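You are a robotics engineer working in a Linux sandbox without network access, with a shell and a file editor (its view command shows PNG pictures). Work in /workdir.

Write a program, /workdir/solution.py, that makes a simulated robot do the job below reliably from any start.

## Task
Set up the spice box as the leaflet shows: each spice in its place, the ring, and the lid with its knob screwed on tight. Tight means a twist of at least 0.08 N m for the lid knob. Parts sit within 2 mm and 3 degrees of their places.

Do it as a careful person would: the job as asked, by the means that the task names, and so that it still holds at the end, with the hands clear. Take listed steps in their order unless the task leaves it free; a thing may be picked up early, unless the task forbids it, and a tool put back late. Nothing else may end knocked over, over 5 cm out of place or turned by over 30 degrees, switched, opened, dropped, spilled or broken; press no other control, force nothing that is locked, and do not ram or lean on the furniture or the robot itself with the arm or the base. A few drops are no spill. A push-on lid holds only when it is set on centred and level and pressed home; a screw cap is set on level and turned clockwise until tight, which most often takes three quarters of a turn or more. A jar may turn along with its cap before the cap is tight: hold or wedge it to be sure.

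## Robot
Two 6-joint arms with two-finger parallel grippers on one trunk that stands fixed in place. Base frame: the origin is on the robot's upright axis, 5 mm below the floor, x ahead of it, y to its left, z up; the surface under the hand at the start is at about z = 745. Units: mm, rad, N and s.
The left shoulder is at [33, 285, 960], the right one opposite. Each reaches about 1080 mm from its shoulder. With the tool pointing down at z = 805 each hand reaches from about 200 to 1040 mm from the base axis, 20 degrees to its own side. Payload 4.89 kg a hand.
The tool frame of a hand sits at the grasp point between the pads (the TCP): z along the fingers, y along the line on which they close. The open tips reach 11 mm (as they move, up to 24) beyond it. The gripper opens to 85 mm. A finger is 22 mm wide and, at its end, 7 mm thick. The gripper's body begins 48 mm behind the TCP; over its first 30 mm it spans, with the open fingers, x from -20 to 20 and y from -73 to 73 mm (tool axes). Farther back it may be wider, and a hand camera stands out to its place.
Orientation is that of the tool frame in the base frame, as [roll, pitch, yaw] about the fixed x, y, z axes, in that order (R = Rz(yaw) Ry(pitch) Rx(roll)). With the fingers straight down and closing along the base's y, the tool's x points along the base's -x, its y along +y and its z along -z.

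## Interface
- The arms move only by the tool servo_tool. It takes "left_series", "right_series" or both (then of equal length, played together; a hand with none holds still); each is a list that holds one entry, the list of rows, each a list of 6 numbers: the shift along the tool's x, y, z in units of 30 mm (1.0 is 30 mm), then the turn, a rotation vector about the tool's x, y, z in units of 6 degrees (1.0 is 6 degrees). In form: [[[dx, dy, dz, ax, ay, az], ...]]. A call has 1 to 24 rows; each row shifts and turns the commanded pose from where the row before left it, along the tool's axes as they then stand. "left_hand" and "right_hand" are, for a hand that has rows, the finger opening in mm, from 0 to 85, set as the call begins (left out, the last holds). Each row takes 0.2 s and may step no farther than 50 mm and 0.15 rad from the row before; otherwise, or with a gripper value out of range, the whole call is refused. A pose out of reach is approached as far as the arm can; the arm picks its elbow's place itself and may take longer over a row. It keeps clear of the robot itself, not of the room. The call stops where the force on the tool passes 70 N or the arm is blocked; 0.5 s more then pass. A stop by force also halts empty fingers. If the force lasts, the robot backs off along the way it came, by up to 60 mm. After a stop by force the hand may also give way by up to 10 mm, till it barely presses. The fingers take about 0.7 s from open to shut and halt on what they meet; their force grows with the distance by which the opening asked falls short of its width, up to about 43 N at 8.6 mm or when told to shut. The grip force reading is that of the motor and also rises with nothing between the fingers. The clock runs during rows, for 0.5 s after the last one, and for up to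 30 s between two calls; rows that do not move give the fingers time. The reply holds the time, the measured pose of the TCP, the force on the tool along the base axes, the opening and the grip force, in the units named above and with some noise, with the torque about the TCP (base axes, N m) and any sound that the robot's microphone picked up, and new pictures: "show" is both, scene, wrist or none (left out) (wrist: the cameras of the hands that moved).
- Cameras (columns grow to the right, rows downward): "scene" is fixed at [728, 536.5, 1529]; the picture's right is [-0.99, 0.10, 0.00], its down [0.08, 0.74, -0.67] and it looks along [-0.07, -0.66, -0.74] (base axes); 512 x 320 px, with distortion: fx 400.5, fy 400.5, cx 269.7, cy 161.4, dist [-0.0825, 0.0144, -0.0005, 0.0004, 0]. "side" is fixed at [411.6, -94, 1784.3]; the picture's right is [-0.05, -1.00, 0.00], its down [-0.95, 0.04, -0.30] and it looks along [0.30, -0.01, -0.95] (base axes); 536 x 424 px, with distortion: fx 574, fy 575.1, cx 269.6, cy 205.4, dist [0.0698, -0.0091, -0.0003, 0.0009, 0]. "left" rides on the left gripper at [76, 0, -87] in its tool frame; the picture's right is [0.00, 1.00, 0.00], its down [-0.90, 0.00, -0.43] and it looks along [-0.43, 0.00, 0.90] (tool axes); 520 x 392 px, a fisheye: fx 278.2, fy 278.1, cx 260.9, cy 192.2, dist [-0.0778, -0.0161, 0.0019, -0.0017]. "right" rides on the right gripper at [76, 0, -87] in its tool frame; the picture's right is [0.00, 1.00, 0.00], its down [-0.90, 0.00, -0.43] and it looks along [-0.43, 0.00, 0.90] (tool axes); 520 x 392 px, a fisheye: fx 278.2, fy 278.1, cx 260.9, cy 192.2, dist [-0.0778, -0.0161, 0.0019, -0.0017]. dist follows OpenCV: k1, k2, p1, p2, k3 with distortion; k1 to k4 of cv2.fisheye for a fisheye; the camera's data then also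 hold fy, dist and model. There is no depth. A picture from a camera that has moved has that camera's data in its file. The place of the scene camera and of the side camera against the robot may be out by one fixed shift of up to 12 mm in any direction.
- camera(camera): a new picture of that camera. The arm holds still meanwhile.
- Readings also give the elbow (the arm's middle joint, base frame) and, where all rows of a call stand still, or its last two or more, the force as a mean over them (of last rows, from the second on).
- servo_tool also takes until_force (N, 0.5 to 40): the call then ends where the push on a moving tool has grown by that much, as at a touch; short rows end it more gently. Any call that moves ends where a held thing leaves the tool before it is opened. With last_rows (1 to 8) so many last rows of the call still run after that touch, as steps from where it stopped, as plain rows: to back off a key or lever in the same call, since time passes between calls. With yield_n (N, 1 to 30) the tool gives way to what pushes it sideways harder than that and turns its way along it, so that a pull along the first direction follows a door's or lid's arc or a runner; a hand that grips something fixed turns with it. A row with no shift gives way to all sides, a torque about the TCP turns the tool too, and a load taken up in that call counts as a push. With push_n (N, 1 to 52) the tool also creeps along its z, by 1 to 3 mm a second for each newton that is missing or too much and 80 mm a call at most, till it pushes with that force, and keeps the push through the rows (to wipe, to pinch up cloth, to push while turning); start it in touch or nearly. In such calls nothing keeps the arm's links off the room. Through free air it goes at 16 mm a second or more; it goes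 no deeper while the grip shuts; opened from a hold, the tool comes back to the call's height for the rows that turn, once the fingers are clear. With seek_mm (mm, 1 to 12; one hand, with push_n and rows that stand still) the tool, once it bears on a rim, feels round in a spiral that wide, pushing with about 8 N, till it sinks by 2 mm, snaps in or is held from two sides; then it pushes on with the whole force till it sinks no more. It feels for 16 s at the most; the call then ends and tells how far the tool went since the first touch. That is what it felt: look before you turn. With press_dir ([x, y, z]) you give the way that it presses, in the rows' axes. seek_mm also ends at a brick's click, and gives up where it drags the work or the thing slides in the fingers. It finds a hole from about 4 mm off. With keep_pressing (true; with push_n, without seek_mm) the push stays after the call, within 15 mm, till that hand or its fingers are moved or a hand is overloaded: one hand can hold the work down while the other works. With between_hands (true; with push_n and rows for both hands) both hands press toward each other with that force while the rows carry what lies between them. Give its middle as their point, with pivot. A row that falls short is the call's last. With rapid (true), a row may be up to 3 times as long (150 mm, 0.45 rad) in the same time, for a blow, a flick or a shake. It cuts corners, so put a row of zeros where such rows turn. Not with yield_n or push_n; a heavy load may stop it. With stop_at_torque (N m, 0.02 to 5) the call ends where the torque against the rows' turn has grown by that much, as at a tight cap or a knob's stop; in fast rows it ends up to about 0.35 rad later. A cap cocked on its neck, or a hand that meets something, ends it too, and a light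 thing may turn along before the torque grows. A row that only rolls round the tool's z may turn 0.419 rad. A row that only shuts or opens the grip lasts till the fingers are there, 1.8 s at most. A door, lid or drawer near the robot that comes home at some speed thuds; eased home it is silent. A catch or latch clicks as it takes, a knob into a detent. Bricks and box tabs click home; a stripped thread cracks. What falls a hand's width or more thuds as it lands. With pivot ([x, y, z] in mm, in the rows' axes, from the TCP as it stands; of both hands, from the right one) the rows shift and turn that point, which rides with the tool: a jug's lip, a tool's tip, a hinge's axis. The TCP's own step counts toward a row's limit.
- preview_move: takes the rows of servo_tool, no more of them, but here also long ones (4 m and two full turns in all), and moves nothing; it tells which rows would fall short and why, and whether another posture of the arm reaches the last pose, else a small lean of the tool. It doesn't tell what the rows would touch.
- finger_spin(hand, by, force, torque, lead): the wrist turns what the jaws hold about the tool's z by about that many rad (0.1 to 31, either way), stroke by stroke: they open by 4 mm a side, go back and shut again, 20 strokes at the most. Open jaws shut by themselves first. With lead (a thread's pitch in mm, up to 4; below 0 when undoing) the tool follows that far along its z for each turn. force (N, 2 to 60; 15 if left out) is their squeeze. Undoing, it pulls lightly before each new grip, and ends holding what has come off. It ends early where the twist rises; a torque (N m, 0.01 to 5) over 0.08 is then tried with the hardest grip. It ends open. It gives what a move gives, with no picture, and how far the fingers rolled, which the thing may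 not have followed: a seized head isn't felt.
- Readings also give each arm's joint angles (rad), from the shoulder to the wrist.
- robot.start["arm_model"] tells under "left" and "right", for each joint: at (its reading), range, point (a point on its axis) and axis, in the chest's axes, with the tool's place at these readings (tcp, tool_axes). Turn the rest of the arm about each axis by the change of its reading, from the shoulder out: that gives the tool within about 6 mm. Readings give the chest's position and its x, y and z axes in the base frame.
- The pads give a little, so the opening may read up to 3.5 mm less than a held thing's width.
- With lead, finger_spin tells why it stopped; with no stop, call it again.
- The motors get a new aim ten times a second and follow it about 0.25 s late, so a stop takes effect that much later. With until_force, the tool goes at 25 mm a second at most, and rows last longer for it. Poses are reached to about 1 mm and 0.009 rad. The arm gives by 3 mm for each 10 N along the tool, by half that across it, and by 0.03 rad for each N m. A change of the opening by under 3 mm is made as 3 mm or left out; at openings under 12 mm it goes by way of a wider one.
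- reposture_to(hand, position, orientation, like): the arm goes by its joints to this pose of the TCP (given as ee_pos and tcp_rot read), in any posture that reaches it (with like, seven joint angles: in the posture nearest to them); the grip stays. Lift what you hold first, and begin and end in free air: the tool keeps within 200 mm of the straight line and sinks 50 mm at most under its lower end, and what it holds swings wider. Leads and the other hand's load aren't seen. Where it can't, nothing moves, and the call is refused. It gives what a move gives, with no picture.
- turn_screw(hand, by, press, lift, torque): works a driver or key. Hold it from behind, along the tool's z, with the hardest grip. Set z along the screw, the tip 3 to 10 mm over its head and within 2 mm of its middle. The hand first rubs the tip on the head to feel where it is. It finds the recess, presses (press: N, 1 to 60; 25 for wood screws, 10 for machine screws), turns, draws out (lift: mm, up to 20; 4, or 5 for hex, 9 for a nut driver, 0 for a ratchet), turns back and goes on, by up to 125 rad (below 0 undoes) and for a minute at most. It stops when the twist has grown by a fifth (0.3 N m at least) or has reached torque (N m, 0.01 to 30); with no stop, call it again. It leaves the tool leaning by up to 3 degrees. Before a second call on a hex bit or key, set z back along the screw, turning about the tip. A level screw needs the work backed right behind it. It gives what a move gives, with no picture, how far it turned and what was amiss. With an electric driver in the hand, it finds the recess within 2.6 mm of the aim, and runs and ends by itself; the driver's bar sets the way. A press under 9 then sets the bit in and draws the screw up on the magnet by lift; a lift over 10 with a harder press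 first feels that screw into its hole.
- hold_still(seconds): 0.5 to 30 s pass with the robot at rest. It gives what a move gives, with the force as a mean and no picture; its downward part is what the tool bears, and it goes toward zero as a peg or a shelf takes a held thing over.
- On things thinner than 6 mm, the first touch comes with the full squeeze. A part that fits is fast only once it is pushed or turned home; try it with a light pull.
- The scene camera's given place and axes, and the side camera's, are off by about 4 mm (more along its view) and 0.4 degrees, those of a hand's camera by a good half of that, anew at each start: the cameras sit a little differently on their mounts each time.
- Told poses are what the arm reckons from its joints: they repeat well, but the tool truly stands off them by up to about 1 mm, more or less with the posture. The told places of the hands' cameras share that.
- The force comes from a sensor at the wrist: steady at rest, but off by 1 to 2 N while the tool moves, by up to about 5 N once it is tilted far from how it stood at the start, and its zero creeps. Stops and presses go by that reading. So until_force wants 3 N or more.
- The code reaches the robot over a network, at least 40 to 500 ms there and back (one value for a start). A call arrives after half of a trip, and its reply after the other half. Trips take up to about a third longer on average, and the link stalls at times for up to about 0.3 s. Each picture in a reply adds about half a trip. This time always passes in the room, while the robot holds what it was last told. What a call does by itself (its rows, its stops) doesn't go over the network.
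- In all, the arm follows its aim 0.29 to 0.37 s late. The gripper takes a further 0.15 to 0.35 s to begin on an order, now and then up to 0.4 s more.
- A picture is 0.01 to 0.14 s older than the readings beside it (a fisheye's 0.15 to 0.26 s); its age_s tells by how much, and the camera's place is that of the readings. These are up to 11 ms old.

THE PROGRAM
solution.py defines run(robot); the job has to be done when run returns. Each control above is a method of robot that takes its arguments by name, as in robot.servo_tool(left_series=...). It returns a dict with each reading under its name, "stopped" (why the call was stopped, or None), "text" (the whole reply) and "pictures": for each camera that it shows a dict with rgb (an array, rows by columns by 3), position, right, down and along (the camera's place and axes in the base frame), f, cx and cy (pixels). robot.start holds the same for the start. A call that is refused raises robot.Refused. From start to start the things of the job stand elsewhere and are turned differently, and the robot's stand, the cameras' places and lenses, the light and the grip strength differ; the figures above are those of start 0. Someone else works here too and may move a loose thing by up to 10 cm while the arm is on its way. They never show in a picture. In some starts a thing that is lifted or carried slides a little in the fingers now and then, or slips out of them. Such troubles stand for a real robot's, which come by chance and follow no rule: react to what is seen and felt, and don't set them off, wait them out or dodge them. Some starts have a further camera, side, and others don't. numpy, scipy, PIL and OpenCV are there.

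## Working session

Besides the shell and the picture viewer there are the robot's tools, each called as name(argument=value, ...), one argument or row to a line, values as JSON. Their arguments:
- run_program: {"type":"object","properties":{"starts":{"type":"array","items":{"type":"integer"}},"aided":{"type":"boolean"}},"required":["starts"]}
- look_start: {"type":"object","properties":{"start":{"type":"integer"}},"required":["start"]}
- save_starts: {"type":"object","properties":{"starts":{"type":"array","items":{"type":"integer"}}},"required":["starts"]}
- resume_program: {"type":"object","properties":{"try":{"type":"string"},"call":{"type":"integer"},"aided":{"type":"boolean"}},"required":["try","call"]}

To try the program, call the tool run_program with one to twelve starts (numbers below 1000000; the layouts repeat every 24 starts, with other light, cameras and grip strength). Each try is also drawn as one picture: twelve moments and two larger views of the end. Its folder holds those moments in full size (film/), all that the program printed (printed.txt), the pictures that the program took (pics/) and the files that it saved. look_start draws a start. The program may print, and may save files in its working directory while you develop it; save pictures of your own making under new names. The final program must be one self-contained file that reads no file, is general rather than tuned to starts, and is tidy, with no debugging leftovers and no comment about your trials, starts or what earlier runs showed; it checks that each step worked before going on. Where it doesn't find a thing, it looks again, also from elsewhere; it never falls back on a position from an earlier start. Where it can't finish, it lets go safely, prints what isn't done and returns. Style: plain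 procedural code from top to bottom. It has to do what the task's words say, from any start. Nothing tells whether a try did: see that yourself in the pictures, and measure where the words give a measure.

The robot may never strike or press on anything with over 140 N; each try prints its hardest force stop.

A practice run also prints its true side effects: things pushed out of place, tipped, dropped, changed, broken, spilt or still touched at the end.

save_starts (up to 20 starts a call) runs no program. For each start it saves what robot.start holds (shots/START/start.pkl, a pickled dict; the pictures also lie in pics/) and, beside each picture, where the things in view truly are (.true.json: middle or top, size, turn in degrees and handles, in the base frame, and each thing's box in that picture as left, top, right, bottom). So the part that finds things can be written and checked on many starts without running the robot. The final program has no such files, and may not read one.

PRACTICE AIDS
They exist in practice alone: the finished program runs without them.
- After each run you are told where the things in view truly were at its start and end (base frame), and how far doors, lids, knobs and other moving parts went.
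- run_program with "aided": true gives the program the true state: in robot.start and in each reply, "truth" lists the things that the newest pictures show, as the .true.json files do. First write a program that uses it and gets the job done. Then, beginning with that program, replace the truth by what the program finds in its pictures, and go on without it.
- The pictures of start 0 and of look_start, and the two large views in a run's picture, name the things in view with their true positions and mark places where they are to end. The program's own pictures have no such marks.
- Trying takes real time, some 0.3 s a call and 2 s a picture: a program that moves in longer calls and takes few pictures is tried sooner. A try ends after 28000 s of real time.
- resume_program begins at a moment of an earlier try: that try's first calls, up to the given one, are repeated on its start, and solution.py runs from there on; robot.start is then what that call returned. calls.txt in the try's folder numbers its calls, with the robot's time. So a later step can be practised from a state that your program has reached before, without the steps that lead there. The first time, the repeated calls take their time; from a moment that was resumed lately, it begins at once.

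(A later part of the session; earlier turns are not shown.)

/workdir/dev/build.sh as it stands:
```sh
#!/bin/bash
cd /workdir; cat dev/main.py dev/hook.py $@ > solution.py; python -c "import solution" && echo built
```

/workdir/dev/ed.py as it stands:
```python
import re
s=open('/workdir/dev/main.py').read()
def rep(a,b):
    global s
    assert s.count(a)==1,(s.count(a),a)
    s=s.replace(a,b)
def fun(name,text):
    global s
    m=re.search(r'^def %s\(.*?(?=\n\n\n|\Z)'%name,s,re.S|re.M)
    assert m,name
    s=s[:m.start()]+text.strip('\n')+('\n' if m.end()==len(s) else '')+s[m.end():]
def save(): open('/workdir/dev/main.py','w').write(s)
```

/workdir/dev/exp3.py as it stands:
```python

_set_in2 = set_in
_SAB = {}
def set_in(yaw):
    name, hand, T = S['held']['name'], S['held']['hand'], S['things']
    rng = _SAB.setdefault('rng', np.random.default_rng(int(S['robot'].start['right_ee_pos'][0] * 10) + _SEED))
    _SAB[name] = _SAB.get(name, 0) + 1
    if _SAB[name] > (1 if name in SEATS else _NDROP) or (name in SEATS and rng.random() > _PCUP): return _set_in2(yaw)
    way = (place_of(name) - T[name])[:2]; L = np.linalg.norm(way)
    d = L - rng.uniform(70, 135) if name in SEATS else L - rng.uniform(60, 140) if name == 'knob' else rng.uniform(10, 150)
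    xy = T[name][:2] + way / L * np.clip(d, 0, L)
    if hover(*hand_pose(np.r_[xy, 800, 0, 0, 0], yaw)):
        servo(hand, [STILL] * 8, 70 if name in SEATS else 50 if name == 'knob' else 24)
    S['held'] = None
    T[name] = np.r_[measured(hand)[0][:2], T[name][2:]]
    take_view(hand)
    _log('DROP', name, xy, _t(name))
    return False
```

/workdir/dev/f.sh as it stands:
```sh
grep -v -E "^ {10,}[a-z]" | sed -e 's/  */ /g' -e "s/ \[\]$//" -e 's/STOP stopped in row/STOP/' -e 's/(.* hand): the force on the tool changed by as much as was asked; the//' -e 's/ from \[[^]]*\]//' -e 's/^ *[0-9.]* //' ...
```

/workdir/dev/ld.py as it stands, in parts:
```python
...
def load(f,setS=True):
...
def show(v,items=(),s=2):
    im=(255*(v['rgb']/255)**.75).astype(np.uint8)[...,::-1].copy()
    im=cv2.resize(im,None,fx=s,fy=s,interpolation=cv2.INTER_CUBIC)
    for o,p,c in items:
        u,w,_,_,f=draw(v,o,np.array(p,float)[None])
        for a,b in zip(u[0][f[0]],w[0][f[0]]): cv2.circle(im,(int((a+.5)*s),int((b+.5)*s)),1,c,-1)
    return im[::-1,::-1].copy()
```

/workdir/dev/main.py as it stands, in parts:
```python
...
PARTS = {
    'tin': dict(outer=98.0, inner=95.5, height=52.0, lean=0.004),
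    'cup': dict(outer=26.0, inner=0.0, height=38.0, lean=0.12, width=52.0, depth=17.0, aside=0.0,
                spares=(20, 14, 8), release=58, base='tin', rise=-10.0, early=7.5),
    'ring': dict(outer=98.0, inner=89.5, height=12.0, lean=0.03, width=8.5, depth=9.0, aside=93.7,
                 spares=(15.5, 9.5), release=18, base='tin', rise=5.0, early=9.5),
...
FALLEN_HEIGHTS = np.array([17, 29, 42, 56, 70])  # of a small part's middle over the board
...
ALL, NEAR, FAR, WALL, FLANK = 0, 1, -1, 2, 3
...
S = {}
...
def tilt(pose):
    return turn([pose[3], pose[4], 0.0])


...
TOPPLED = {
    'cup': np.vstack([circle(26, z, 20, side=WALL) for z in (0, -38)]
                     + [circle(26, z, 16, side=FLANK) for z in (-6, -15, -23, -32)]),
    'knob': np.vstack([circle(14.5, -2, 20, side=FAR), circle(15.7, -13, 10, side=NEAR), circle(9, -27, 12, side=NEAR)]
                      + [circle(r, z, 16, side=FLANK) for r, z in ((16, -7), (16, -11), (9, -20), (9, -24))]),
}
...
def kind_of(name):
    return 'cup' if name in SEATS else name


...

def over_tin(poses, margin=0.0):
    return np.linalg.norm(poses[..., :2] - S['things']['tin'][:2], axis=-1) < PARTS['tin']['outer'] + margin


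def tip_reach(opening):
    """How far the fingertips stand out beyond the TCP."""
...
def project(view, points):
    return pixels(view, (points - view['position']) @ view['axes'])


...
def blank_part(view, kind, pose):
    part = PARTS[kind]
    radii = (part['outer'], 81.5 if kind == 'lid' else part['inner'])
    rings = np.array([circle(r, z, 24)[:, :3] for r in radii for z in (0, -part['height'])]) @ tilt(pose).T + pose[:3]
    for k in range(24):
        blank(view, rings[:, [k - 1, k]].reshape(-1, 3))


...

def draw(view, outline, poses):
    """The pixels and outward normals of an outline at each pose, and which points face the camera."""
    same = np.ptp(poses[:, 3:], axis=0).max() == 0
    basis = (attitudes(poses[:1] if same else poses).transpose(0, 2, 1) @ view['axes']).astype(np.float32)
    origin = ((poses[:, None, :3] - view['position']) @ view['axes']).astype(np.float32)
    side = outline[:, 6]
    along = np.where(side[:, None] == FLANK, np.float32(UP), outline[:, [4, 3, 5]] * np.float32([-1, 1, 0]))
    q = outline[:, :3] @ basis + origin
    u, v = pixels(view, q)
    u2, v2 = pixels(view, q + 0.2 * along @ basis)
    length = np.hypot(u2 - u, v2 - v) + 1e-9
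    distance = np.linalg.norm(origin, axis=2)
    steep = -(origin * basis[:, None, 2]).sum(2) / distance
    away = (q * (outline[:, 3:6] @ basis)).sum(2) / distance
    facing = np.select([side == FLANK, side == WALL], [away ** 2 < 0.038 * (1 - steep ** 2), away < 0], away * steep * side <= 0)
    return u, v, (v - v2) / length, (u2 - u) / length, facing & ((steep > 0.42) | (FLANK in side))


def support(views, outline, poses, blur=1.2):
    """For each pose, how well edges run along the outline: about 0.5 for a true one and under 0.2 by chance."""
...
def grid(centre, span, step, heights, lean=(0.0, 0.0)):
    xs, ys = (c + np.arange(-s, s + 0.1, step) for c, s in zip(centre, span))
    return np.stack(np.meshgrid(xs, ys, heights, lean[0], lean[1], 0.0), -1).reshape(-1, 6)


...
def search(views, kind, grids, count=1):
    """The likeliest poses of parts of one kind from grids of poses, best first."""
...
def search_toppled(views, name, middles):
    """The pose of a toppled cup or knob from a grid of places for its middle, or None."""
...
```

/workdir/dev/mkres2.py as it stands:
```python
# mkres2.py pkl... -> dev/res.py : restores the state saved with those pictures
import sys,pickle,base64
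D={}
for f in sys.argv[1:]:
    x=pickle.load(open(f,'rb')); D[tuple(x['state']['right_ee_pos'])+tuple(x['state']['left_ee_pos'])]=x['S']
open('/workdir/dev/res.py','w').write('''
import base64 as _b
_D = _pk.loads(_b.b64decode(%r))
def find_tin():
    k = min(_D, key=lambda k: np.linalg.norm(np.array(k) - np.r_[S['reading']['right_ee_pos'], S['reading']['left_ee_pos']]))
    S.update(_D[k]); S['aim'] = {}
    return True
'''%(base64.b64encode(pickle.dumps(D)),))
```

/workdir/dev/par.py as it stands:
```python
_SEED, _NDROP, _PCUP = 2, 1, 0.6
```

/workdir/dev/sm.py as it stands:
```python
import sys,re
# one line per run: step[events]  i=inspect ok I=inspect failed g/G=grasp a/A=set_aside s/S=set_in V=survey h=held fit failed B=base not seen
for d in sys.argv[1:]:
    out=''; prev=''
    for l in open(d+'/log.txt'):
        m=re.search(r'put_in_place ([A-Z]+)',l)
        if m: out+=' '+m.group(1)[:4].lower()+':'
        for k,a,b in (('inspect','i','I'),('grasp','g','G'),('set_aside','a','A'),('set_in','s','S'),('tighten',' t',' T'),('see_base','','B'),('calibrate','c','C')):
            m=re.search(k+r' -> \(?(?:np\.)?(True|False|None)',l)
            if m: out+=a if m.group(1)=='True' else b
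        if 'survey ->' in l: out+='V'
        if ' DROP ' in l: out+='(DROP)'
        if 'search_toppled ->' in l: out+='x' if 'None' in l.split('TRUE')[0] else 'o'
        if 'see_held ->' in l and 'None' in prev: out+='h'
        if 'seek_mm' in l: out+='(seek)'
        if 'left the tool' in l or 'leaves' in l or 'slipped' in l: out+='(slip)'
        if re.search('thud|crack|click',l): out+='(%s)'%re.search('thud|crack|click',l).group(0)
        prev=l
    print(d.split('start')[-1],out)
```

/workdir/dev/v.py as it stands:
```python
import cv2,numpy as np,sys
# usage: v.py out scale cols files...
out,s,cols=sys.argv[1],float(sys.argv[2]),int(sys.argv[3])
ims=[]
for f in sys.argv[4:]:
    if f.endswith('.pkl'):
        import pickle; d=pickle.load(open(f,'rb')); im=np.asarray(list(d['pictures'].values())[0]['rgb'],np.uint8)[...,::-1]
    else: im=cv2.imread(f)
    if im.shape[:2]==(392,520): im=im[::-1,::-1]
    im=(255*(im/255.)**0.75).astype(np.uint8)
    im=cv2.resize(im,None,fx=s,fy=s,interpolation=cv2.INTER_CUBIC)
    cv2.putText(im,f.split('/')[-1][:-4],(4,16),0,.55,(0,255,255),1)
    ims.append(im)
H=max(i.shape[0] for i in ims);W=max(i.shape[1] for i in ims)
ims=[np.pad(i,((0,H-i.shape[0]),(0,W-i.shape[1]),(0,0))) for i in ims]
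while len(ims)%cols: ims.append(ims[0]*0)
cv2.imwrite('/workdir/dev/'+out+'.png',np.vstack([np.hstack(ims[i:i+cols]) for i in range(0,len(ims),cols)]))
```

```bash
cd /workdir; cp dev/main.py dev/main_v6.py; python dev/sm.py runs/027_* | cut -c1-420; awk '/DROP knob/,0' runs/027_start83/log.txt | bash dev/f.sh | cut -c1-150 | head -42
```

```text
78 cV salt:igaigsi chil:cigaig(DROP)VxxIVoooigaIVigsi must:ig(DROP)Vigsi turm:igsi clov:ig(DROP)Vigsi card:igsi cori:ig(DROP)Vigsi ring:ig(DROP)Vigsi lid:ig(DROP)Vigsi knob:oig(DROP)VxxIVoooigaIVooigaoigsoi tioi
79 cV salt:cigaig(DROP)Voooigaigsi chil:igaigsi must:igsi turm:iGVig(thud)(DROP)Vigsi clov:igsi card:ig(DROP)Vigsi must:i cori:ig(DROP)Vigsi ring:ig(DROP)Vigsi lid:ig(DROP)Vigsi knob:oig(DROP)VoooigaIVoooighaoig(seek)soi tioi
80 cV salt:cigaig(DROP)VxooigaiGVigsi chil:igaig(DROP)VoooighaIVigsi must:igsi turm:ig(DROP)Vigsi clov:igsi card:ig(DROP)Vigsi cori:igaig(DROP)Vigsi ring:ig(DROP)Vigsi lid:ig(DROP)Vigsi knob:oig(DROP)Voig(seek)soi tioi
81 cV salt:ig(DROP)Voooigaigsi chil:cigaig(DROP)Vigsi must:ig(DROP)Vigsi turm:igsi clov:igsi card:ig(DROP)Vigsi cori:igaig(DROP)Vigsi ring:ig(DROP)Vigsi lid:ig(DROP)Vigsi knob:oig(DROP)Voigsoi tioi
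82 cV salt:cigaig(thud)(DROP)Vigsi chil:igaig(DROP)Voooighaigsi must:ig(DROP)Vigsi turm:igsi clov:ig(thud)(DROP)Vigsi card:igaig(DROP)Vigsi cori:igsi ring:ig(DROP)Vigsi lid:ig(DROP)Vigsi knob:oig(DROP)VigaIVooigaoig(seek)soi tioi
83 cV salt:ig(DROP)Voooigaigsi chil:cigaig(DROP)Vigsi must:igsi turm:ig(DROP)Vigsi clov:igsi card:igsi cori:ig(DROP)Vigsi ring:ig(DROP)Vigsi lid:ig(DROP)Vigsi knob:oig(DROP)VxxIVxxIVxxIVxxIVxxIVooxIVxxIVxxIVxxIVxxIVxxIVxxIVxxIVxxIVxxIVx
c405 DROP knob [ 721.76 -257.86] TRUE [721.0, -278.0, 768.0] top 791.0 tilt 69 yaw 22.0 
c405 survey (1, 'knob') 
c419 survey ->  pics 139 140 141 142 143 144 145
c419 search_toppled -> None 0.00 TRUE [721.0, -278.0, 768.0] top 791.0 tilt 69 yaw 22.0 
c419 inspect ('right', 'knob') 
c423 fit -> knob None sup  pics 146 147
c427 search_toppled -> None 0.00 TRUE [721.0, -278.0, 768.0] top 791.0 tilt 69 yaw 22.0 pics 148 149
c427 inspect -> False [721.3 -257.5 780.1 | 0.0 0.0 0.0] TRUE [721.0, -278.0, 768.0] top 791.0 tilt 69 yaw 22.0 
c427 survey (2, 'knob') 
c441 survey ->  pics 150 151 152 153 154 155 156
c441 search_toppled -> None 0.00 TRUE [721.0, -278.0, 768.0] top 791.0 tilt 69 yaw 22.0 
c441 inspect ('right', 'knob') 
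c445 fit -> knob None sup  pics 157 158
c449 search_toppled -> None 0.00 TRUE [721.0, -278.0, 768.0] top 791.0 tilt 69 yaw 22.0 pics 159 160
c449 inspect -> False [721.3 -257.5 780.1 | 0.0 0.0 0.0] TRUE [721.0, -278.0, 768.0] top 791.0 tilt 69 yaw 22.0 
c449 survey (3, 'knob') 
c463 survey ->  pics 161 162 163 164 165 166 167
c463 search_toppled -> None 0.00 TRUE [721.0, -278.0, 768.0] top 791.0 tilt 69 yaw 22.0 
c463 inspect ('right', 'knob') 
c467 fit -> knob None sup  pics 168 169
c471 search_toppled -> None 0.00 TRUE [721.0, -278.0, 768.0] top 791.0 tilt 69 yaw 22.0 pics 170 171
c471 inspect -> False [721.3 -257.5 780.1 | 0.0 0.0 0.0] TRUE [721.0, -278.0, 768.0] top 791.0 tilt 69 yaw 22.0 
c471 survey (4, 'knob') 
c485 survey ->  pics 172 173 174 175 176 177 178
c485 search_toppled -> None 0.00 TRUE [721.0, -278.0, 768.0] top 791.0 tilt 69 yaw 22.0 
c485 inspect ('right', 'knob') 
c489 fit -> knob None sup  pics 179 180
c493 search_toppled -> None 0.00 TRUE [721.0, -278.0, 768.0] top 791.0 tilt 69 yaw 22.0 pics 181 182
c493 inspect -> False [721.3 -257.5 780.1 | 0.0 0.0 0.0] TRUE [721.0, -278.0, 768.0] top 791.0 tilt 69 yaw 22.0 
c493 survey (5, 'knob') 
c507 survey ->  pics 183 184 185 186 187 188 189
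c507 search_toppled -> None 0.00 TRUE [721.0, -278.0, 768.0] top 791.0 tilt 69 yaw 22.0 
c507 inspect ('right', 'knob') 
c511 fit -> knob None sup  pics 190 191
c515 search_toppled -> None 0.00 TRUE [721.0, -278.0, 768.0] top 791.0 tilt 69 yaw 22.0 pics 192 193
c515 inspect -> False [721.3 -257.5 780.1 | 0.0 0.0 0.0] TRUE [721.0, -278.0, 768.0] top 791.0 tilt 69 yaw 22.0 
c515 survey (6, 'knob') 
c529 survey ->  pics 194 195 196 197 198 199 200
c529 search_toppled -> [726.6 -289.1 771.6 | 61.2 31.7 0.0] 0.45 TRUE [721.0, -278.0, 768.0] top 791.0 tilt 69 yaw 22.0 
c529 inspect ('right', 'knob') 
c537 search_toppled -> [726.6 -289.8 772.2 | 61.0 33.4 0.0] 0.47 TRUE [721.0, -278.0, 768.0] top 791.0 tilt 69 yaw 22.0 pics 201 202 203 204
c541 search_toppled -> None 0.00 TRUE [721.0, -278.0, 768.0] top 791.0 tilt 69 yaw 22.0 pics 205 206
```

```bash
cd /workdir/dev && python - <<'E'
from ld import *
ims=[]
q=np.r_[726.6,-289.5,772,np.radians([61,32.5,0])]
for n in (146,147,148,149,201,202,205,206):
    v=load('/workdir/runs/027_start83/v%03d.pkl'%n)
    a=support([v],TOPPLED['knob'],q[None])[0]
    im=show(v,[(TOPPLED['knob'],q,(0,0,255))],2); u,w=project(v,q[:3]); u=im.shape[1]-int(u*2); w=im.shape[0]-int(w*2)
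    ims.append(np.pad(im,((130,130),(130,130),(0,0)))[w:w+260,u:u+260])
    blank_part(v,'tin',S['things']['tin']); blank_part(v,'lid',S['things']['lid'])
    print(n,round(a,2),round(support([v],TOPPLED['knob'],q[None])[0],2))
cv2.imwrite('a.png',np.vstack([np.hstack(ims[:4]),np.hstack(ims[4:])]))
E
grep -h "search_toppled -> \[" ../runs/0[12]*/log.txt | grep TRUE | wc -l
```

```text
146 0.3 0.37
147 0.24 0.31
148 0.27 0.37
149 0.11 0.25
201 0.41 0.38
202 0.38 0.37
205 0.34 0.32
206 -0.05 0.0
336
```

View /workdir/dev/a.png

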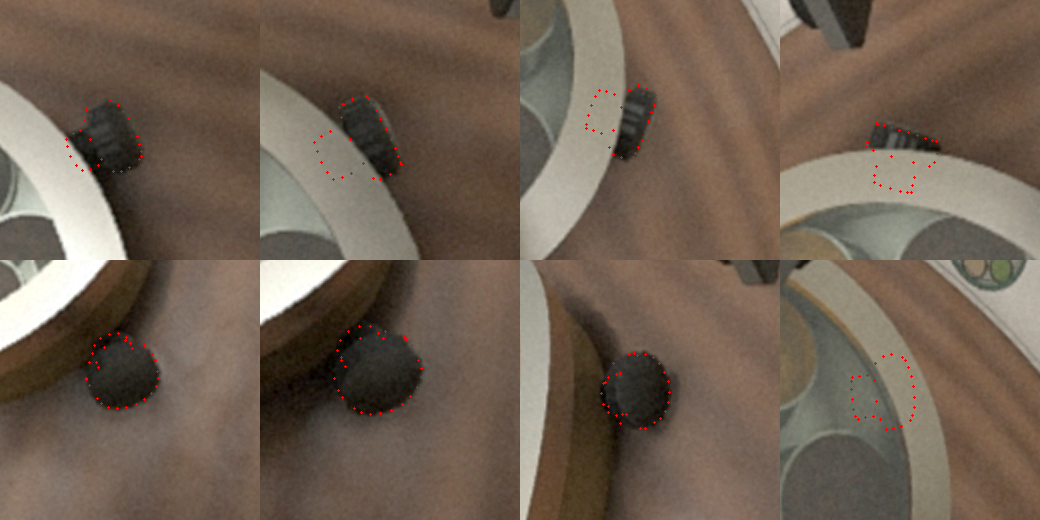

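```bash
cd /workdir/dev && cat > e19.py <<'E'
# replay logged toppled searches (with truth); prints nothing but a summary
import re,glob,sys,time
from ld import *
from multiprocessing import Pool
def cases():
    C=[]
    for d in sorted(sum([glob.glob('/workdir/runs/%s_*'%k) for k in ('016','017','018','020','027')],[])):
        L=open(d+'/log.txt').read().split('\n'); pics=[]; cnt={}
        for l in L:
            m=re.search(r"survey \(\d+, '(\w+)'\)|inspect \('\w+', '(\w+)'\)",l)
            if m: name=m.group(1) or m.group(2); pics=[]
            if 'calibrate ->' in l: pics=[]
            m=re.search(r' pic (\d+) ',l)
            if m: pics.append(int(m.group(1)))
            m=re.search(r'search_toppled -> .* TRUE (\[.*?\]) top \S+ tilt (\d+)',l)
            if m and len(pics)>2:
                k=(name,m.group(1),len(pics)); cnt[k]=cnt.get(k,0)+1
                if cnt[k]<=3: C.append((d,name,list(pics),eval(m.group(1)),int(m.group(2))))
    return C
def one(c):
    d,name,pics,t,tl=c
    vs=[load('%s/v%03d.pkl'%(d,k)) for k in pics]; kind=kind_of(name)
    t0=time.time()
    g=grid(np.array(t)+3,(16,16),4,t[2]+np.array([-8,0,8])) if len(pics)==6 else grid(np.array(t)+[13,-9,0],(80,80) if len(pics)==7 else (70,70),6 if len(pics)==7 else 4,S['board'][0][2]+FALLEN_HEIGHTS)
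    p=search_toppled(vs,name,g)
    if p is None: return (-1,0,time.time()-t0)
    return (np.linalg.norm(p[:3]-PARTS[kind]['height']/2*tilt(p)[:,2]-t),support(vs,TOPPLED[kind],p[None])[0],time.time()-t0)
if __name__=='__main__':
    C=cases(); R=Pool(2).map(one,C,1); pickle.dump((C,R),open(sys.argv[1],'wb'))
    R=np.array(R); top=np.array([c[4]>30 for c in C])
    print(len(C),'toppled',top.sum(),'found',((R[:,0]>=0)&(R[:,0]<10)&top).sum(),'wrong',(R[:,0]>=10).sum(),'none',((R[:,0]<0)&top).sum(),'time',R[:,2].mean(),R[:,2].max())
E
export OMP_NUM_THREADS=1 OPENBLAS_NUM_THREADS=1; time python e19.py top0.pk
python - <<'E'
from ed import *
rep('''def draw(view, outline, poses):''','''def behind_wall(view, points):
    """Which points the tin's wall hides, inside it or outside."""
    top = S['things']['lid' if 'lid' in S['done'] else 'tin'][2]
    rays = view['position'] - points
    return over_tin(points + rays * np.maximum(top - points[..., 2:], 0) / rays[..., 2:], 3) != over_tin(points)


def draw(view, outline, poses):''')
rep('''    return u, v, (v - v2) / length, (u2 - u) / length, facing & ((steep > 0.42) | (FLANK in side))''',
'''    facing &= ~behind_wall(view, view['position'] + q @ view['axes'].T) if FLANK in side else steep > 0.42
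    return u, v, (v - v2) / length, (u2 - u) / length, facing''')
save()
E
time python e19.py top1.pk
```

```text
118 toppled 109 found 97 wrong 3 none 9 time 5.042053301455611 8.427119016647339
Still running in the background as job /tmp/bash_jobs.1000/75743c6d085c (pid 6450).
real	5m1.062s
user	9m49.570s
sys	0m3.564s
```

```bash
cat /tmp/bash_jobs.1000/75743c6d085c/stdout; cd /workdir/dev; python - <<'E'
import pickle,numpy as np
C,A=pickle.load(open('top0.pk','rb')); _,B=pickle.load(open('top1.pk','rb'))
ok=lambda r:0<=r[0]<10
for c,a,b in zip(C,A,B):
    if not(ok(a) and ok(b)): print(c[0][-11:],c[1],c[2][0],len(c[2]),c[3],c[4],np.round(a[:2],2),np.round(b[:2],2))
E
```

```text
118 toppled 109 found 97 wrong 3 none 9 time 5.042053301455611 8.427119016647339
118 toppled 109 found 105 wrong 3 none 1 time 11.142048767057515 18.83915376663208
020_start60 salt 33 7 [769.0, -107.0, 782.0] 90 [-1  0] [0.96 0.46]
020_start60 salt 40 4 [769.0, -107.0, 782.0] 90 [14.6   0.48] [14.67  0.5 ]
020_start61 mustard 56 4 [723.0, -78.0, 788.0] 74 [21.15  0.56] [21.15  0.56]
020_start61 knob 188 7 [810.0, -44.0, 768.0] 0 [-1  0] [5.88 0.54]
020_start61 knob 195 4 [810.0, -44.0, 768.0] 0 [-1  0] [6.3  0.58]
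020_start61 knob 199 7 [810.0, -44.0, 768.0] 0 [-1  0] [4.84 0.48]
020_start61 knob 206 4 [810.0, -44.0, 768.0] 0 [-1  0] [7.46 0.58]
020_start61 knob 210 7 [810.0, -44.0, 768.0] 0 [-1  0] [4.88 0.53]
020_start61 knob 217 4 [810.0, -44.0, 768.0] 0 [-1  0] [6.85 0.58]
027_start78 chilli 42 4 [812.0, -56.0, 774.0] 90 [85.77  0.57] [85.77  0.57]
027_start80 salt 27 7 [727.0, -98.0, 782.0] 77 [-1  0] [-1  0]
027_start83 knob 139 7 [721.0, -278.0, 768.0] 69 [-1  0] [1.83 0.5 ]
027_start83 knob 146 4 [721.0, -278.0, 768.0] 69 [-1  0] [1.3  0.52]
027_start83 knob 150 7 [721.0, -278.0, 768.0] 69 [-1  0] [2.12 0.48]
027_start83 knob 157 4 [721.0, -278.0, 768.0] 69 [-1  0] [1.54 0.48]
027_start83 knob 161 7 [721.0, -278.0, 768.0] 69 [-1  0] [1.19 0.5 ]
027_start83 knob 168 4 [721.0, -278.0, 768.0] 69 [-1  0] [2.25 0.47]
027_start83 knob 201 6 [721.0, -278.0, 768.0] 69 [-1  0] [0.87 0.53]
```

```bash
cd /workdir/dev && python - <<'E'
from ed import *
fun('over_tin','''
def over_tin(poses, margin=0.0):
    x, y = map(float, S['things']['tin'][:2])
    return (poses[..., 0] - x) ** 2 + (poses[..., 1] - y) ** 2 < (PARTS['tin']['outer'] + margin) ** 2
''')
fun('behind_wall','''
def behind_wall(view, q):
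    """Which points, given in the camera's axes, the tin's wall hides, inside it or outside."""
    top = float(S['things']['lid' if 'lid' in S['done'] else 'tin'][2])
    camera, rays = np.float32(view['position']), q.reshape(-1, 3) @ np.float32(view['axes'].T)
    crossings = camera + rays * np.minimum((top - camera[2]) / rays[:, 2:], 1)
    return (over_tin(crossings, 3) != over_tin(camera + rays)).reshape(q.shape[:-1])
''')
rep("~behind_wall(view, view['position'] + q @ view['axes'].T)","~behind_wall(view, q)")
save()
E
python - <<'E'
import pickle,e19
C,A=pickle.load(open('top1.pk','rb'))
for i in (3,50,-1,-3): print(e19.one(C[i]),A[i])
E
cd ..; python dev/mkres2.py runs/027_start83/v138.pkl runs/020_start61/v187.pkl && bash dev/build.sh dev/res.py
```

```text
(np.float64(1.361465962243403), np.float64(0.5441928567919719), 5.407107830047607) (np.float64(1.361465962243403), np.float64(0.5441928567919719), 8.926765441894531)
(np.float64(2.7745714024650048), np.float64(0.6631819184175235), 8.493295907974243) (np.float64(2.7745714024650048), np.float64(0.6631819184175235), 14.58226990699768)
(np.float64(0.8659867486520639), np.float64(0.5348024064107307), 3.8487844467163086) (np.float64(0.8659867486520639), np.float64(0.5348024064107307), 6.1517088413238525)
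(np.float64(1.190145325026956), np.float64(0.49712349822141166), 8.803904294967651) (np.float64(1.190145325026956), np.float64(0.49712349822141166), 14.465545415878296)
built
```

resume_program(
  try="027_start83",
  call=405,
  aided=true,
)

```text
start 83: the program ran to its end; ended at 963 s after 110 calls; force stops 0; side effects: none; picture: runs/028_start83/film.png
truly, at the start (base frame, mm): spice tin middle [631.0, -202.0, 780.0], turned -98.0 degrees; salt cup middle [829.0, -3.0, 773.0], turned 82.0 degrees; turmeric cup middle [805.0, -172.0, 773.0], turned 82.0 degrees; mustard cup middle [767.0, -424.0, 773.0], turned 82.0 degrees; chilli cup middle [855.0, 60.0, 773.0], turned 177.0 degrees; coriander cup middle [770.0, -523.0, 773.0], turned -31.0 degrees; cardamom cup middle [817.0, -88.0, 773.0], turned 82.0 degrees; clove cup middle [781.0, -353.0, 773.0], turned 68.0 degrees; sealing ring middle [669.0, 103.0, 760.0], turned -97.0 degrees; glazed lid middle [596.0, -439.0, 771.0], turned 82.0 degrees; lid knob middle [754.0, -277.0, 768.0], turned -32.0 degrees; napkin middle [793.0, 254.0, 770.0], its own corners [[910.0, 196.0, 745.0], [793.0, 242.0, 745.0], [721.0, 207.0, 745.0], [833.0, 351.0, 747.0]], 20% lying open; spice board middle [683.0, -209.0, 749.0], turned -98.0 degrees; pump cover middle [613.0, 495.0, 757.0], turned 82.0 degrees; bearing ring middle [697.0, 484.0, 749.0], turned 82.0 degrees
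truly, at the end (base frame, mm): spice tin middle [632.0, -201.0, 780.0], turned -98.0 degrees; salt cup middle [632.0, -202.0, 777.0], turned 151.0 degrees; turmeric cup middle [695.0, -210.0, 777.0], turned 74.0 degrees; mustard cup middle [672.0, -151.0, 777.0], turned -179.0 degrees; chilli cup middle [608.0, -142.0, 777.0], turned 40.0 degrees; coriander cup middle [569.0, -193.0, 777.0], turned 51.0 degrees; cardamom cup middle [593.0, -251.0, 777.0], turned 142.0 degrees; clove cup middle [656.0, -262.0, 777.0], turned 8.0 degrees; sealing ring middle [632.0, -202.0, 805.0], turned -104.0 degrees; glazed lid middle [632.0, -202.0, 812.0], turned 84.0 degrees; lid knob middle [632.0, -202.0, 830.0], turned 141.0 degrees; pump impeller middle [528.0, 507.0, 760.0], turned 102.0 degrees; pump cover middle [613.0, 495.0, 757.0], turned 82.0 degrees; bearing ring middle [697.0, 484.0, 749.0], turned 82.0 degrees; spray arm middle [555.0, 705.0, 752.0], turned -98.0 degrees; spice board middle [683.0, -209.0, 749.0], turned -98.0 degrees
The spice box is set up.
```

resume_program(
  try="020_start61",
  call=571,
  aided=true,
)

```text
start 61: the program ran to its end; ended at 1440 s after 151 calls; force stops 0; side effects: none; picture: runs/029_start61/film.png
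truly, at the start (base frame, mm): spice tin middle [694.0, -27.0, 780.0], turned -80.0 degrees; salt cup middle [801.0, 216.0, 773.0], turned -77.0 degrees; turmeric cup middle [828.0, 61.0, 773.0], turned -104.0 degrees; mustard cup middle [894.0, -194.0, 773.0], turned 100.0 degrees; chilli cup middle [803.0, 308.0, 773.0], turned 100.0 degrees; coriander cup middle [977.0, -305.0, 770.0], turned -89.0 degrees; cardamom cup middle [833.0, 140.0, 773.0], turned 100.0 degrees; clove cup middle [879.0, -111.0, 773.0], turned 100.0 degrees; sealing ring middle [651.0, 209.0, 760.0], turned 100.0 degrees; glazed lid middle [737.0, -263.0, 771.0], turned 100.0 degrees; lid knob middle [847.0, -49.0, 768.0], turned 113.0 degrees; spice board middle [745.0, -18.0, 749.0], turned -80.0 degrees; napkin middle [716.0, 471.0, 770.0], its own corners [[844.0, 449.0, 745.0], [719.0, 459.0, 745.0], [660.0, 406.0, 745.0], [726.0, 575.0, 747.0]], 20% lying open
truly, at the end (base frame, mm): spice tin middle [695.0, -27.0, 780.0], turned -80.0 degrees; salt cup middle [694.0, -27.0, 777.0], turned -134.0 degrees; turmeric cup middle [757.0, -16.0, 777.0], turned 37.0 degrees; mustard cup middle [716.0, 34.0, 777.0], turned 158.0 degrees; chilli cup middle [653.0, 22.0, 777.0], turned -57.0 degrees; coriander cup middle [632.0, -39.0, 777.0], turned -106.0 degrees; cardamom cup middle [674.0, -86.0, 777.0], turned 100.0 degrees; clove cup middle [737.0, -76.0, 777.0], turned 44.0 degrees; sealing ring middle [694.0, -27.0, 805.0], turned 101.0 degrees; glazed lid middle [694.0, -28.0, 812.0], turned 105.0 degrees; lid knob middle [694.0, -28.0, 830.0], turned 32.0 degrees; pump cover middle [473.0, 650.0, 757.0], turned 99.0 degrees; pump impeller middle [389.0, 637.0, 760.0],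 turned 119.0 degrees; napkin middle [716.0, 471.0, 770.0], its own corners [[844.0, 449.0, 745.0], [719.0, 459.0, 745.0], [660.0, 406.0, 745.0], [726.0, 575.0, 747.0]], 20% lying open; bearing ring middle [557.0, 663.0, 749.0], turned 99.0 degrees; knurled nut middle [636.0, 676.0, 754.0], turned 99.0 degrees
The spice box is set up.
```

```bash
cd /workdir; cp dev/main.py dev/main_v7.py; python dev/sm.py runs/028_* runs/029_*; sed -e "s/^    d = L - .*/    d = L - rng.uniform(5, 65) if name in SEATS else L - rng.uniform(3, 45)/" dev/exp3.py > dev/exp5.py; echo "_SEED, _NDROP, _PCUP = 3, 1, 0.45" > dev/par.py; bash dev/build.sh dev/exp5.py dev/par.py
```

```text
83 V knob:IVoooighaoig(seek)soi tioi
61 V knob:oIVoooigaIVoooigaoigsoi tioi
built
```

run_program(
  starts=[84,85,86,87,88],
  aided=true,
)

```text
start 84: the program ran to its end; ended at 1065 s after 535 calls; force stops 0; side effects: none; picture: runs/030_start84/film.png
truly, at the start (base frame, mm): spice tin middle [684.0, -189.0, 782.0], turned -101.0 degrees; salt cup middle [891.0, 1.0, 775.0], turned 79.0 degrees; turmeric cup middle [837.0, -189.0, 775.0], turned 169.0 degrees; mustard cup middle [810.0, -417.0, 775.0], turned 79.0 degrees; chilli cup middle [947.0, 89.0, 775.0], turned -139.0 degrees; coriander cup middle [841.0, -509.0, 775.0], turned 11.0 degrees; cardamom cup middle [875.0, -83.0, 775.0], turned 79.0 degrees; clove cup middle [826.0, -333.0, 775.0], turned 79.0 degrees; sealing ring middle [733.0, 92.0, 762.0], turned -176.0 degrees; glazed lid middle [639.0, -424.0, 773.0], turned 79.0 degrees; lid knob middle [855.0, -250.0, 770.0], turned -108.0 degrees; spice board middle [735.0, -198.0, 751.0], turned -101.0 degrees; napkin middle [866.0, 272.0, 772.0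], its own corners [[981.0, 211.0, 747.0], [865.0, 260.0, 747.0], [793.0, 229.0, 747.0], [910.0, 368.0, 749.0]], 20% lying open; spice box leaflet middle [992.0, -248.0, 879.0], turned -101.0 degrees; pump impeller middle [611.0, 535.0, 762.0], turned 100.0 degrees; pump cover middle [694.0, 520.0, 759.0], turned 80.0 degrees
truly, at the end (base frame, mm): spice tin middle [685.0, -188.0, 782.0], turned -101.0 degrees; salt cup middle [685.0, -188.0, 779.0], turned -2.0 degrees; turmeric cup middle [748.0, -201.0, 779.0], turned -177.0 degrees; mustard cup middle [726.0, -140.0, 779.0], turned 129.0 degrees; chilli cup middle [663.0, -127.0, 779.0], turned -135.0 degrees; coriander cup middle [622.0, -177.0, 779.0], turned 10.0 degrees; cardamom cup middle [643.0, -237.0, 779.0], turned 139.0 degrees; clove cup middle [706.0, -249.0, 779.0], turned 20.0 degrees; sealing ring middle [685.0, -189.0, 807.0], turned -177.0 degrees; glazed lid middle [685.0, -189.0, 814.0], turned 77.0 degrees; lid knob middle [685.0, -189.0, 832.0], turned 130.0 degrees; pump impeller middle [611.0, 535.0, 762.0], turned 100.0 degrees; pump cover middle [694.0, 520.0, 759.0], turned 80.0 degrees; bearing ring middle [778.0, 506.0, 751.0], turned 80.0 degrees
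The spice box is set up.

start 85: the program ran to its end; ended at 1445 s after 700 calls; force stops 0; side effects: none; picture: runs/030_start85/film.png
truly, at the start (base frame, mm): spice tin middle [694.0, -28.0, 780.0], turned -80.0 degrees; salt cup middle [801.0, 216.0, 773.0], turned -77.0 degrees; turmeric cup middle [828.0, 61.0, 773.0], turned -104.0 degrees; mustard cup middle [894.0, -195.0, 773.0], turned 100.0 degrees; chilli cup middle [803.0, 307.0, 773.0], turned 100.0 degrees; coriander cup middle [977.0, -306.0, 770.0], turned -89.0 degrees; cardamom cup middle [833.0, 140.0, 773.0], turned 100.0 degrees; clove cup middle [879.0, -111.0, 773.0], turned 100.0 degrees; sealing ring middle [651.0, 209.0, 760.0], turned 100.0 degrees; glazed lid middle [737.0, -264.0, 771.0], turned 100.0 degrees; lid knob middle [847.0, -50.0, 768.0], turned 113.0 degrees; napkin middle [716.0, 470.0, 770.0], its own corners [[844.0, 449.0, 745.0], [719.0, 459.0, 745.0], [660.0, 405.0, 745.0], [726.0, 575.0, 747.0]], 20% lying open; spice board middle [745.0, -18.0, 749.0], turned -80.0 degrees; knurled nut middle [636.0, 676.0, 754.0], turned 99.0 degrees; bearing ring middle [557.0, 663.0, 749.0], turned 99.0 degrees; pump cover middle [473.0, 650.0, 757.0], turned 99.0 degrees
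truly, at the end (base frame, mm): spice tin middle [694.0, -27.0, 780.0], turned -80.0 degrees; salt cup middle [694.0, -27.0, 777.0], turned -121.0 degrees; turmeric cup middle [757.0, -16.0, 777.0], turned 77.0 degrees; mustard cup middle [716.0, 33.0, 777.0], turned 162.0 degrees; chilli cup middle [652.0, 22.0, 777.0], turned -57.0 degrees; coriander cup middle [631.0, -38.0, 777.0], turned -24.0 degrees; cardamom cup middle [673.0, -87.0, 777.0], turned 102.0 degrees; clove cup middle [736.0, -76.0, 777.0], turned 113.0 degrees; sealing ring middle [695.0, -27.0, 805.0], turned 101.0 degrees; glazed lid middle [694.0, -27.0, 812.0], turned 97.0 degrees; lid knob middle [694.0, -27.0, 830.0], turned 163.0 degrees; napkin middle [716.0, 470.0, 770.0], its own corners [[844.0, 449.0, 745.0], [719.0, 459.0, 745.0], [660.0, 405.0, 745.0], [726.0, 575.0, 747.0]], 20% lying open
The spice box is set up.

start 86: the program ran to its end; ended at 1626 s after 648 calls; force stops 0; side effects: none; picture: runs/030_start86/film.png
truly, at the start (base frame, mm): spice tin middle [658.0, -107.0, 785.0], turned -86.0 degrees; salt cup middle [795.0, 125.0, 778.0], turned -118.0 degrees; turmeric cup middle [820.0, -40.0, 778.0], turned 94.0 degrees; mustard cup middle [839.0, -294.0, 778.0], turned 94.0 degrees; chilli cup middle [802.0, 215.0, 778.0], turned 94.0 degrees; coriander cup middle [839.0, -408.0, 778.0], turned 97.0 degrees; cardamom cup middle [814.0, 45.0, 778.0], turned 94.0 degrees; clove cup middle [672.0, -256.0, 778.0], turned -25.0 degrees; sealing ring middle [640.0, 133.0, 765.0], turned 94.0 degrees; glazed lid middle [675.0, -424.0, 776.0], turned 91.0 degrees; lid knob middle [827.0, -125.0, 773.0], turned 94.0 degrees; napkin middle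 [721.0, 388.0, 774.0], its own corners [[847.0, 356.0, 750.0], [723.0, 376.0, 750.0], [660.0, 328.0, 750.0], [740.0, 491.0, 752.0]], 20% lying open; spice board middle [710.0, -103.0, 754.0], turned -86.0 degrees
truly, at the end (base frame, mm): spice tin middle [658.0, -107.0, 785.0], turned -86.0 degrees; salt cup middle [658.0, -107.0, 782.0], turned -35.0 degrees; turmeric cup middle [722.0, -102.0, 782.0], turned 94.0 degrees; mustard cup middle [687.0, -49.0, 782.0], turned 155.0 degrees; chilli cup middle [622.0, -54.0, 782.0], turned 173.0 degrees; coriander cup middle [594.0, -112.0, 782.0], turned 97.0 degrees; cardamom cup middle [631.0, -165.0, 782.0], turned 157.0 degrees; clove cup middle [695.0, -160.0, 782.0], turned -55.0 degrees; sealing ring middle [659.0, -106.0, 810.0], turned 95.0 degrees; glazed lid middle [660.0, -107.0, 817.0], turned 93.0 degrees; lid knob middle [660.0, -107.0, 835.0], turned 97.0 degrees; pump cover middle [494.0, 587.0, 762.0], turned 94.0 degrees; pump impeller middle [409.0, 581.0, 765.0], turned 114.0 degrees; bearing ring middle [579.0, 593.0, 754.0], turned 94.0 degrees; napkin middle [721.0, 388.0, 774.0], its own corners [[847.0, 356.0, 750.0], [723.0, 376.0, 750.0], [660.0, 328.0, 750.0], [740.0, 491.0, 752.0]], 20% lying open; knurled nut middle [659.0, 599.0, 759.0], turned 94.0 degrees
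The spice box is set up.

start 87: the program ran to its end; ended at 1240 s after 573 calls; force stops 0; side effects: none; picture: runs/030_start87/film.png
truly, at the start (base frame, mm): spice tin middle [684.0, -144.0, 777.0], turned -92.0 degrees; salt cup middle [861.0, 74.0, 770.0], turned 88.0 degrees; turmeric cup middle [837.0, -91.0, 770.0], turned -138.0 degrees; mustard cup middle [843.0, -351.0, 770.0], turned 88.0 degrees; chilli cup middle [840.0, 168.0, 770.0], turned -2.0 degrees; coriander cup middle [901.0, -465.0, 766.0], turned 180.0 degrees; cardamom cup middle [857.0, -11.0, 770.0], turned 88.0 degrees; clove cup middle [846.0, -266.0, 770.0], turned 88.0 degrees; sealing ring middle [695.0, 96.0, 757.0], turned 88.0 degrees; glazed lid middle [674.0, -384.0, 767.0], turned 88.0 degrees; lid knob middle [823.0, -181.0, 764.0], turned 113.0 degrees; napkin middle [804.0, 340.0, 766.0], its own corners [[925.0, 293.0, 741.0], [804.0, 328.0, 741.0], [736.0, 287.0, 741.0], [834.0, 440.0, 743.0]], 20% lying open; spice board middle [736.0, -146.0, 746.0], turned -92.0 degrees
truly, at the end (base frame, mm): spice tin middle [685.0, -144.0, 777.0], turned -93.0 degrees; salt cup middle [685.0, -144.0, 774.0], turned 96.0 degrees; turmeric cup middle [749.0, -146.0, 774.0], turned -160.0 degrees; mustard cup middle [719.0, -90.0, 774.0], turned 147.0 degrees; chilli cup middle [655.0, -87.0, 774.0], turned -53.0 degrees; coriander cup middle [620.0, -141.0, 774.0], turned -134.0 degrees; cardamom cup middle [651.0, -198.0, 774.0], turned 149.0 degrees; clove cup middle [715.0, -201.0, 774.0], turned 27.0 degrees; sealing ring middle [685.0, -145.0, 802.0], turned 85.0 degrees; glazed lid middle [686.0, -144.0, 808.0], turned 86.0 degrees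; lid knob middle [686.0, -144.0, 826.0], turned 60.0 degrees; pump impeller middle [516.0, 568.0, 757.0], turned 108.0 degrees; pump cover middle [601.0, 564.0, 754.0], turned 88.0 degrees; bearing ring middle [686.0, 560.0, 746.0], turned 88.0 degrees
The spice box is set up.

start 88: the program ran to its end; ended at 1063 s after 568 calls; force stops 0; side effects: none; picture: runs/030_start88/film.png
truly, at the start (base frame, mm): spice tin middle [674.0, -134.0, 780.0], turned -87.0 degrees; salt cup middle [830.0, 99.0, 773.0], turned 93.0 degrees; turmeric cup middle [838.0, -71.0, 773.0], turned 93.0 degrees; mustard cup middle [850.0, -326.0, 773.0], turned 93.0 degrees; chilli cup middle [770.0, 189.0, 773.0], turned -115.0 degrees; coriander cup middle [854.0, -410.0, 773.0], turned 93.0 degrees; cardamom cup middle [834.0, 14.0, 773.0], turned 93.0 degrees; clove cup middle [846.0, -241.0, 773.0], turned 93.0 degrees; sealing ring middle [624.0, 88.0, 760.0], turned -175.0 degrees; glazed lid middle [676.0, -392.0, 770.0], turned -87.0 degrees; lid knob middle [842.0, -156.0, 767.0], turned 93.0 degrees; spice board middle [726.0, -131.0, 749.0], turned -87.0 degrees; napkin middle [749.0, 359.0, 769.0], its own corners [[875.0, 324.0, 744.0], [751.0, 347.0, 744.0], [687.0, 301.0, 744.0], [771.0, 462.0, 746.0]], 20% lying open
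truly, at the end (base frame, mm): spice tin middle [674.0, -134.0, 780.0], turned -87.0 degrees; salt cup middle [675.0, -133.0, 777.0], turned 63.0 degrees; turmeric cup middle [739.0, -130.0, 777.0], turned 92.0 degrees; mustard cup middle [703.0, -77.0, 777.0], turned 133.0 degrees; chilli cup middle [639.0, -80.0, 777.0], turned 176.0 degrees; coriander cup middle [610.0, -137.0, 777.0], turned 94.0 degrees; cardamom cup middle [646.0, -191.0, 777.0], turned 180.0 degrees; clove cup middle [709.0, -188.0, 777.0], turned 33.0 degrees; sealing ring middle [655.0, -73.0, 802.0], turned -171.0 degrees; glazed lid middle [676.0, -392.0, 770.0], turned -87.0 degrees; lid knob middle [842.0, -156.0, 767.0], turned 93.0 degrees; pump cover middle [528.0, 564.0, 757.0], turned 93.0 degrees; bearing ring middle [613.0, 568.0, 749.0], turned 93.0 degrees; knurled nut middle [693.0, 572.0, 753.0], turned 93.0 degrees; napkin middle [749.0, 359.0, 769.0], its own corners [[875.0, 324.0, 744.0], [751.0, 347.0, 744.0], [687.0, 301.0, 744.0], [771.0, 462.0, 746.0]], 20% lying open
Not done: mustard, ring, lid, knob
```

```bash
cd /workdir; python dev/sm.py runs/030_* | cut -c1-460; grep -h DROP runs/030_*/log.txt | grep -E "ring|lid|knob" | awk '{print $4,$(NF-8),$(NF-7),$(NF-6),"tilt",$(NF-2)}' | tr '\n' ';'; echo; awk '/DROP ring/,0' runs/030_start88/log.txt | bash dev/f.sh | grep -v -E "seated -> \w+ True" | cut -c1-150 | head -32
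```

```text
84 cV salt:cigaig(DROP)Vigsi chil:igaig(DROP)Voooigaigsi must:ig(DROP)Vigsi turm:igsi clov:igsi card:ig(slip)(DROP)Vigsi cori:ig(DROP)Vigsi ring:ig(DROP)Vigsi lid:ig(DROP)Vigsi knob:oig(DROP)Vooigaoigsoi tioi
85 cV salt:cigaig(DROP)Vig(slip)SVigsi chil:igaigsi must:ig(DROP)Vigsi turm:igaig(DROP)VoooigaIVoooigaigsi clov:ig(DROP)VoooigaIVigsi card:igaigsi cori:igaigsi ring:ig(DROP)Vigsi lid:ig(DROP)Vigsi knob:oig(DROP)VigaIVooigaoigsoi tioi
86 cV salt:igaig(DROP)VoxIVoxIVxIVoxIVoxIVoxIVxIVxigsi chil:cigaiGVig(DROP)Voooighaigsi must:igsi turm:igsi clov:igsi card:ig(DROP)Vigsi cori:igsi ring:ig(DROP)Vigsi lid:ig(DROP)Vigsi knob:oig(DROP)Voigsoi tioi
87 cV salt:cigaig(DROP)Vigsi chil:igaiGVigsi must:igsi turm:igsi clov:igsi card:igsi cori:igaig(DROP)VoooigaIVoooigaigsi ring:ig(DROP)Vigsi lid:ig(DROP)Vigsi knob:xig(DROP)VigaIVooighaoigsoi tioi
88 cV salt:cigaig(DROP)Vigsi chil:igaigsi must:ig(DROP)Vigsi turm:igsi clov:igsi card:ig(slip)SVigsi cori:igsi ring:ig(DROP)VIVIVIVIVIVIVIVIVIVIVIVIVIVIVIV
ring [689.0, -171.0, 814.0] tilt 6;lid [684.0, -195.0, 824.0] tilt 6;knob [756.0, -238.0, 830.0] tilt 69;ring [693.0, -19.0, 810.0] tilt 5;lid [699.0, -53.0, 823.0] tilt 9;knob [749.0, -83.0, 828.0] tilt 179;ring [657.0, -104.0, 813.0] tilt 4;lid [661.0, -124.0, 828.0] tilt 8;knob [692.0, -110.0, 832.0] tilt 0;ring [684.0, -113.0, 809.0] tilt 0;lid [682.0, -189.0, 818.0] tilt 11;knob [719.0, -99.0, 824.0] tilt 180;ring [656.0, -80.0, 803.0] tilt 28;
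c283 DROP ring [665.42 -96.07] TRUE [656.0, -80.0, 803.0] top 864.0 tilt 28 yaw -171.0 
c283 survey (1, 'ring') 
c297 survey ->  
c297 inspect ('right', 'ring') 
c301 fit -> ring None sup  pics 101 102
c301 inspect -> False [637.4 -185.3 765.3 | -0.1 0.1 0.0] TRUE [656.0, -80.0, 803.0] top 864.0 tilt 28 yaw -171.0 
c301 survey (2, 'ring') 
c315 seated -> mustard False err [-0.9 0.4 3.2 | -15.2 -8.7 -2.8] 
c315 survey ->  
c315 inspect ('right', 'ring') 
c319 fit -> ring None sup  pics 110 111
c319 inspect -> False [637.4 -185.3 765.3 | -0.1 0.1 0.0] TRUE [656.0, -80.0, 803.0] top 864.0 tilt 28 yaw -171.0 
c319 survey (3, 'ring') 
c333 survey ->  
c333 inspect ('right', 'ring') 
c337 fit -> ring None sup  pics 119 120
c337 inspect -> False [637.4 -185.3 765.3 | -0.1 0.1 0.0] TRUE [656.0, -79.0, 803.0] top 862.0 tilt 28 yaw -171.0 
c337 survey (4, 'ring') 
c351 survey ->  
c351 inspect ('right', 'ring') 
c355 fit -> ring None sup  pics 128 129
c355 inspect -> False [637.4 -185.3 765.3 | -0.1 0.1 0.0] TRUE [655.0, -74.0, 802.0] top 859.0 tilt 27 yaw -171.0 
c355 survey (5, 'ring') 
c369 survey ->  
c369 inspect ('right', 'ring') 
c373 fit -> ring None sup  pics 137 138
c373 inspect -> False [637.4 -185.3 765.3 | -0.1 0.1 0.0] TRUE [655.0, -74.0, 802.0] top 859.0 tilt 27 yaw -171.0 
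c373 survey (6, 'ring') 
c387 survey ->  
c387 inspect ('right', 'ring') 
c391 fit -> ring None sup  pics 146 147
c391 inspect -> False [637.4 -185.3 765.3 | -0.1 0.1 0.0] TRUE [655.0, -74.0, 802.0] top 859.0 tilt 27 yaw -171.0 
```

```bash
cd /workdir; awk '/DROP salt/,/put_in_place CHILLI/' runs/030_start86/log.txt | grep -E "^ +salt|DROP|toppled ->|fit ->|inspect ->|survey \(" | sed 's/  */ /g; s/ from \[[^]]*\]//' | cut -c1-135 | head -14; grep -n " pic " runs/030_start86/log.txt | sed -n '24,36p' | awk '{printf "%s:%s ", $3,$5}'; python dev/v.py a 1.1 2 runs/030_start86/v033.pkl runs/030_start88/v101.pkl
```

```text
 123.5 c56 DROP salt [659.62 -95.67] TRUE [654.0, -101.0, 789.0] top 817.0 tilt 17 yaw -35.0
 123.5 c56 survey (1, 'salt')
 salt [658.6 -106.0 804.8 | 13.3 9.3 0.0] TRUE [654.0, -101.0, 789.0] top 817.0 tilt 17 yaw -35.0
 163.5 c74 fit -> cup None sup 
 172.2 c78 search_toppled -> [669.5 -155.4 802.3 | -8.2 -38.1 0.0] 0.43 TRUE [654.0, -101.0, 789.0] top 817.0 tilt 17 yaw -35.0
 190.9 c82 search_toppled -> None 0.00 TRUE [654.0, -101.0, 789.0] top 817.0 tilt 17 yaw -35.0
 190.9 c82 inspect -> False [658.6 -106.0 804.8 | 13.3 9.3 0.0] TRUE [654.0, -101.0, 789.0] top 817.0 tilt 17 yaw -35.0
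 190.9 c82 survey (2, 'salt')
 salt [659.4 -106.3 801.0 | 6.7 -3.3 0.0] TRUE [654.0, -101.0, 789.0] top 817.0 tilt 17 yaw -35.0
 217.2 c96 search_toppled -> [657.9 -101.6 803.5 | -139.1 -2.4 0.0] 0.42 TRUE [654.0, -101.0, 789.0] top 817.0 tilt 17 yaw -35.0
 266.9 c105 search_toppled -> None 0.00 TRUE [654.0, -101.0, 789.0] top 817.0 tilt 17 yaw -35.0
 266.9 c105 inspect -> False [657.9 -101.6 803.5 | -139.1 -2.4 0.0] TRUE [654.0, -101.0, 789.0] top 817.0 tilt 17 yaw -35.0
 266.9 c105 survey (3, 'salt')
 salt [658.2 -105.5 805.5 | 14.6 10.3 0.0] TRUE [654.0, -101.0, 789.0] top 817.0 tilt 17 yaw -35.0
c62:24 c64:25 c66:26 c68:27 c70:28 c72:29 c74:30 c76:31 c78:32 c80:33 c82:34 c84:35 c86:36 
```

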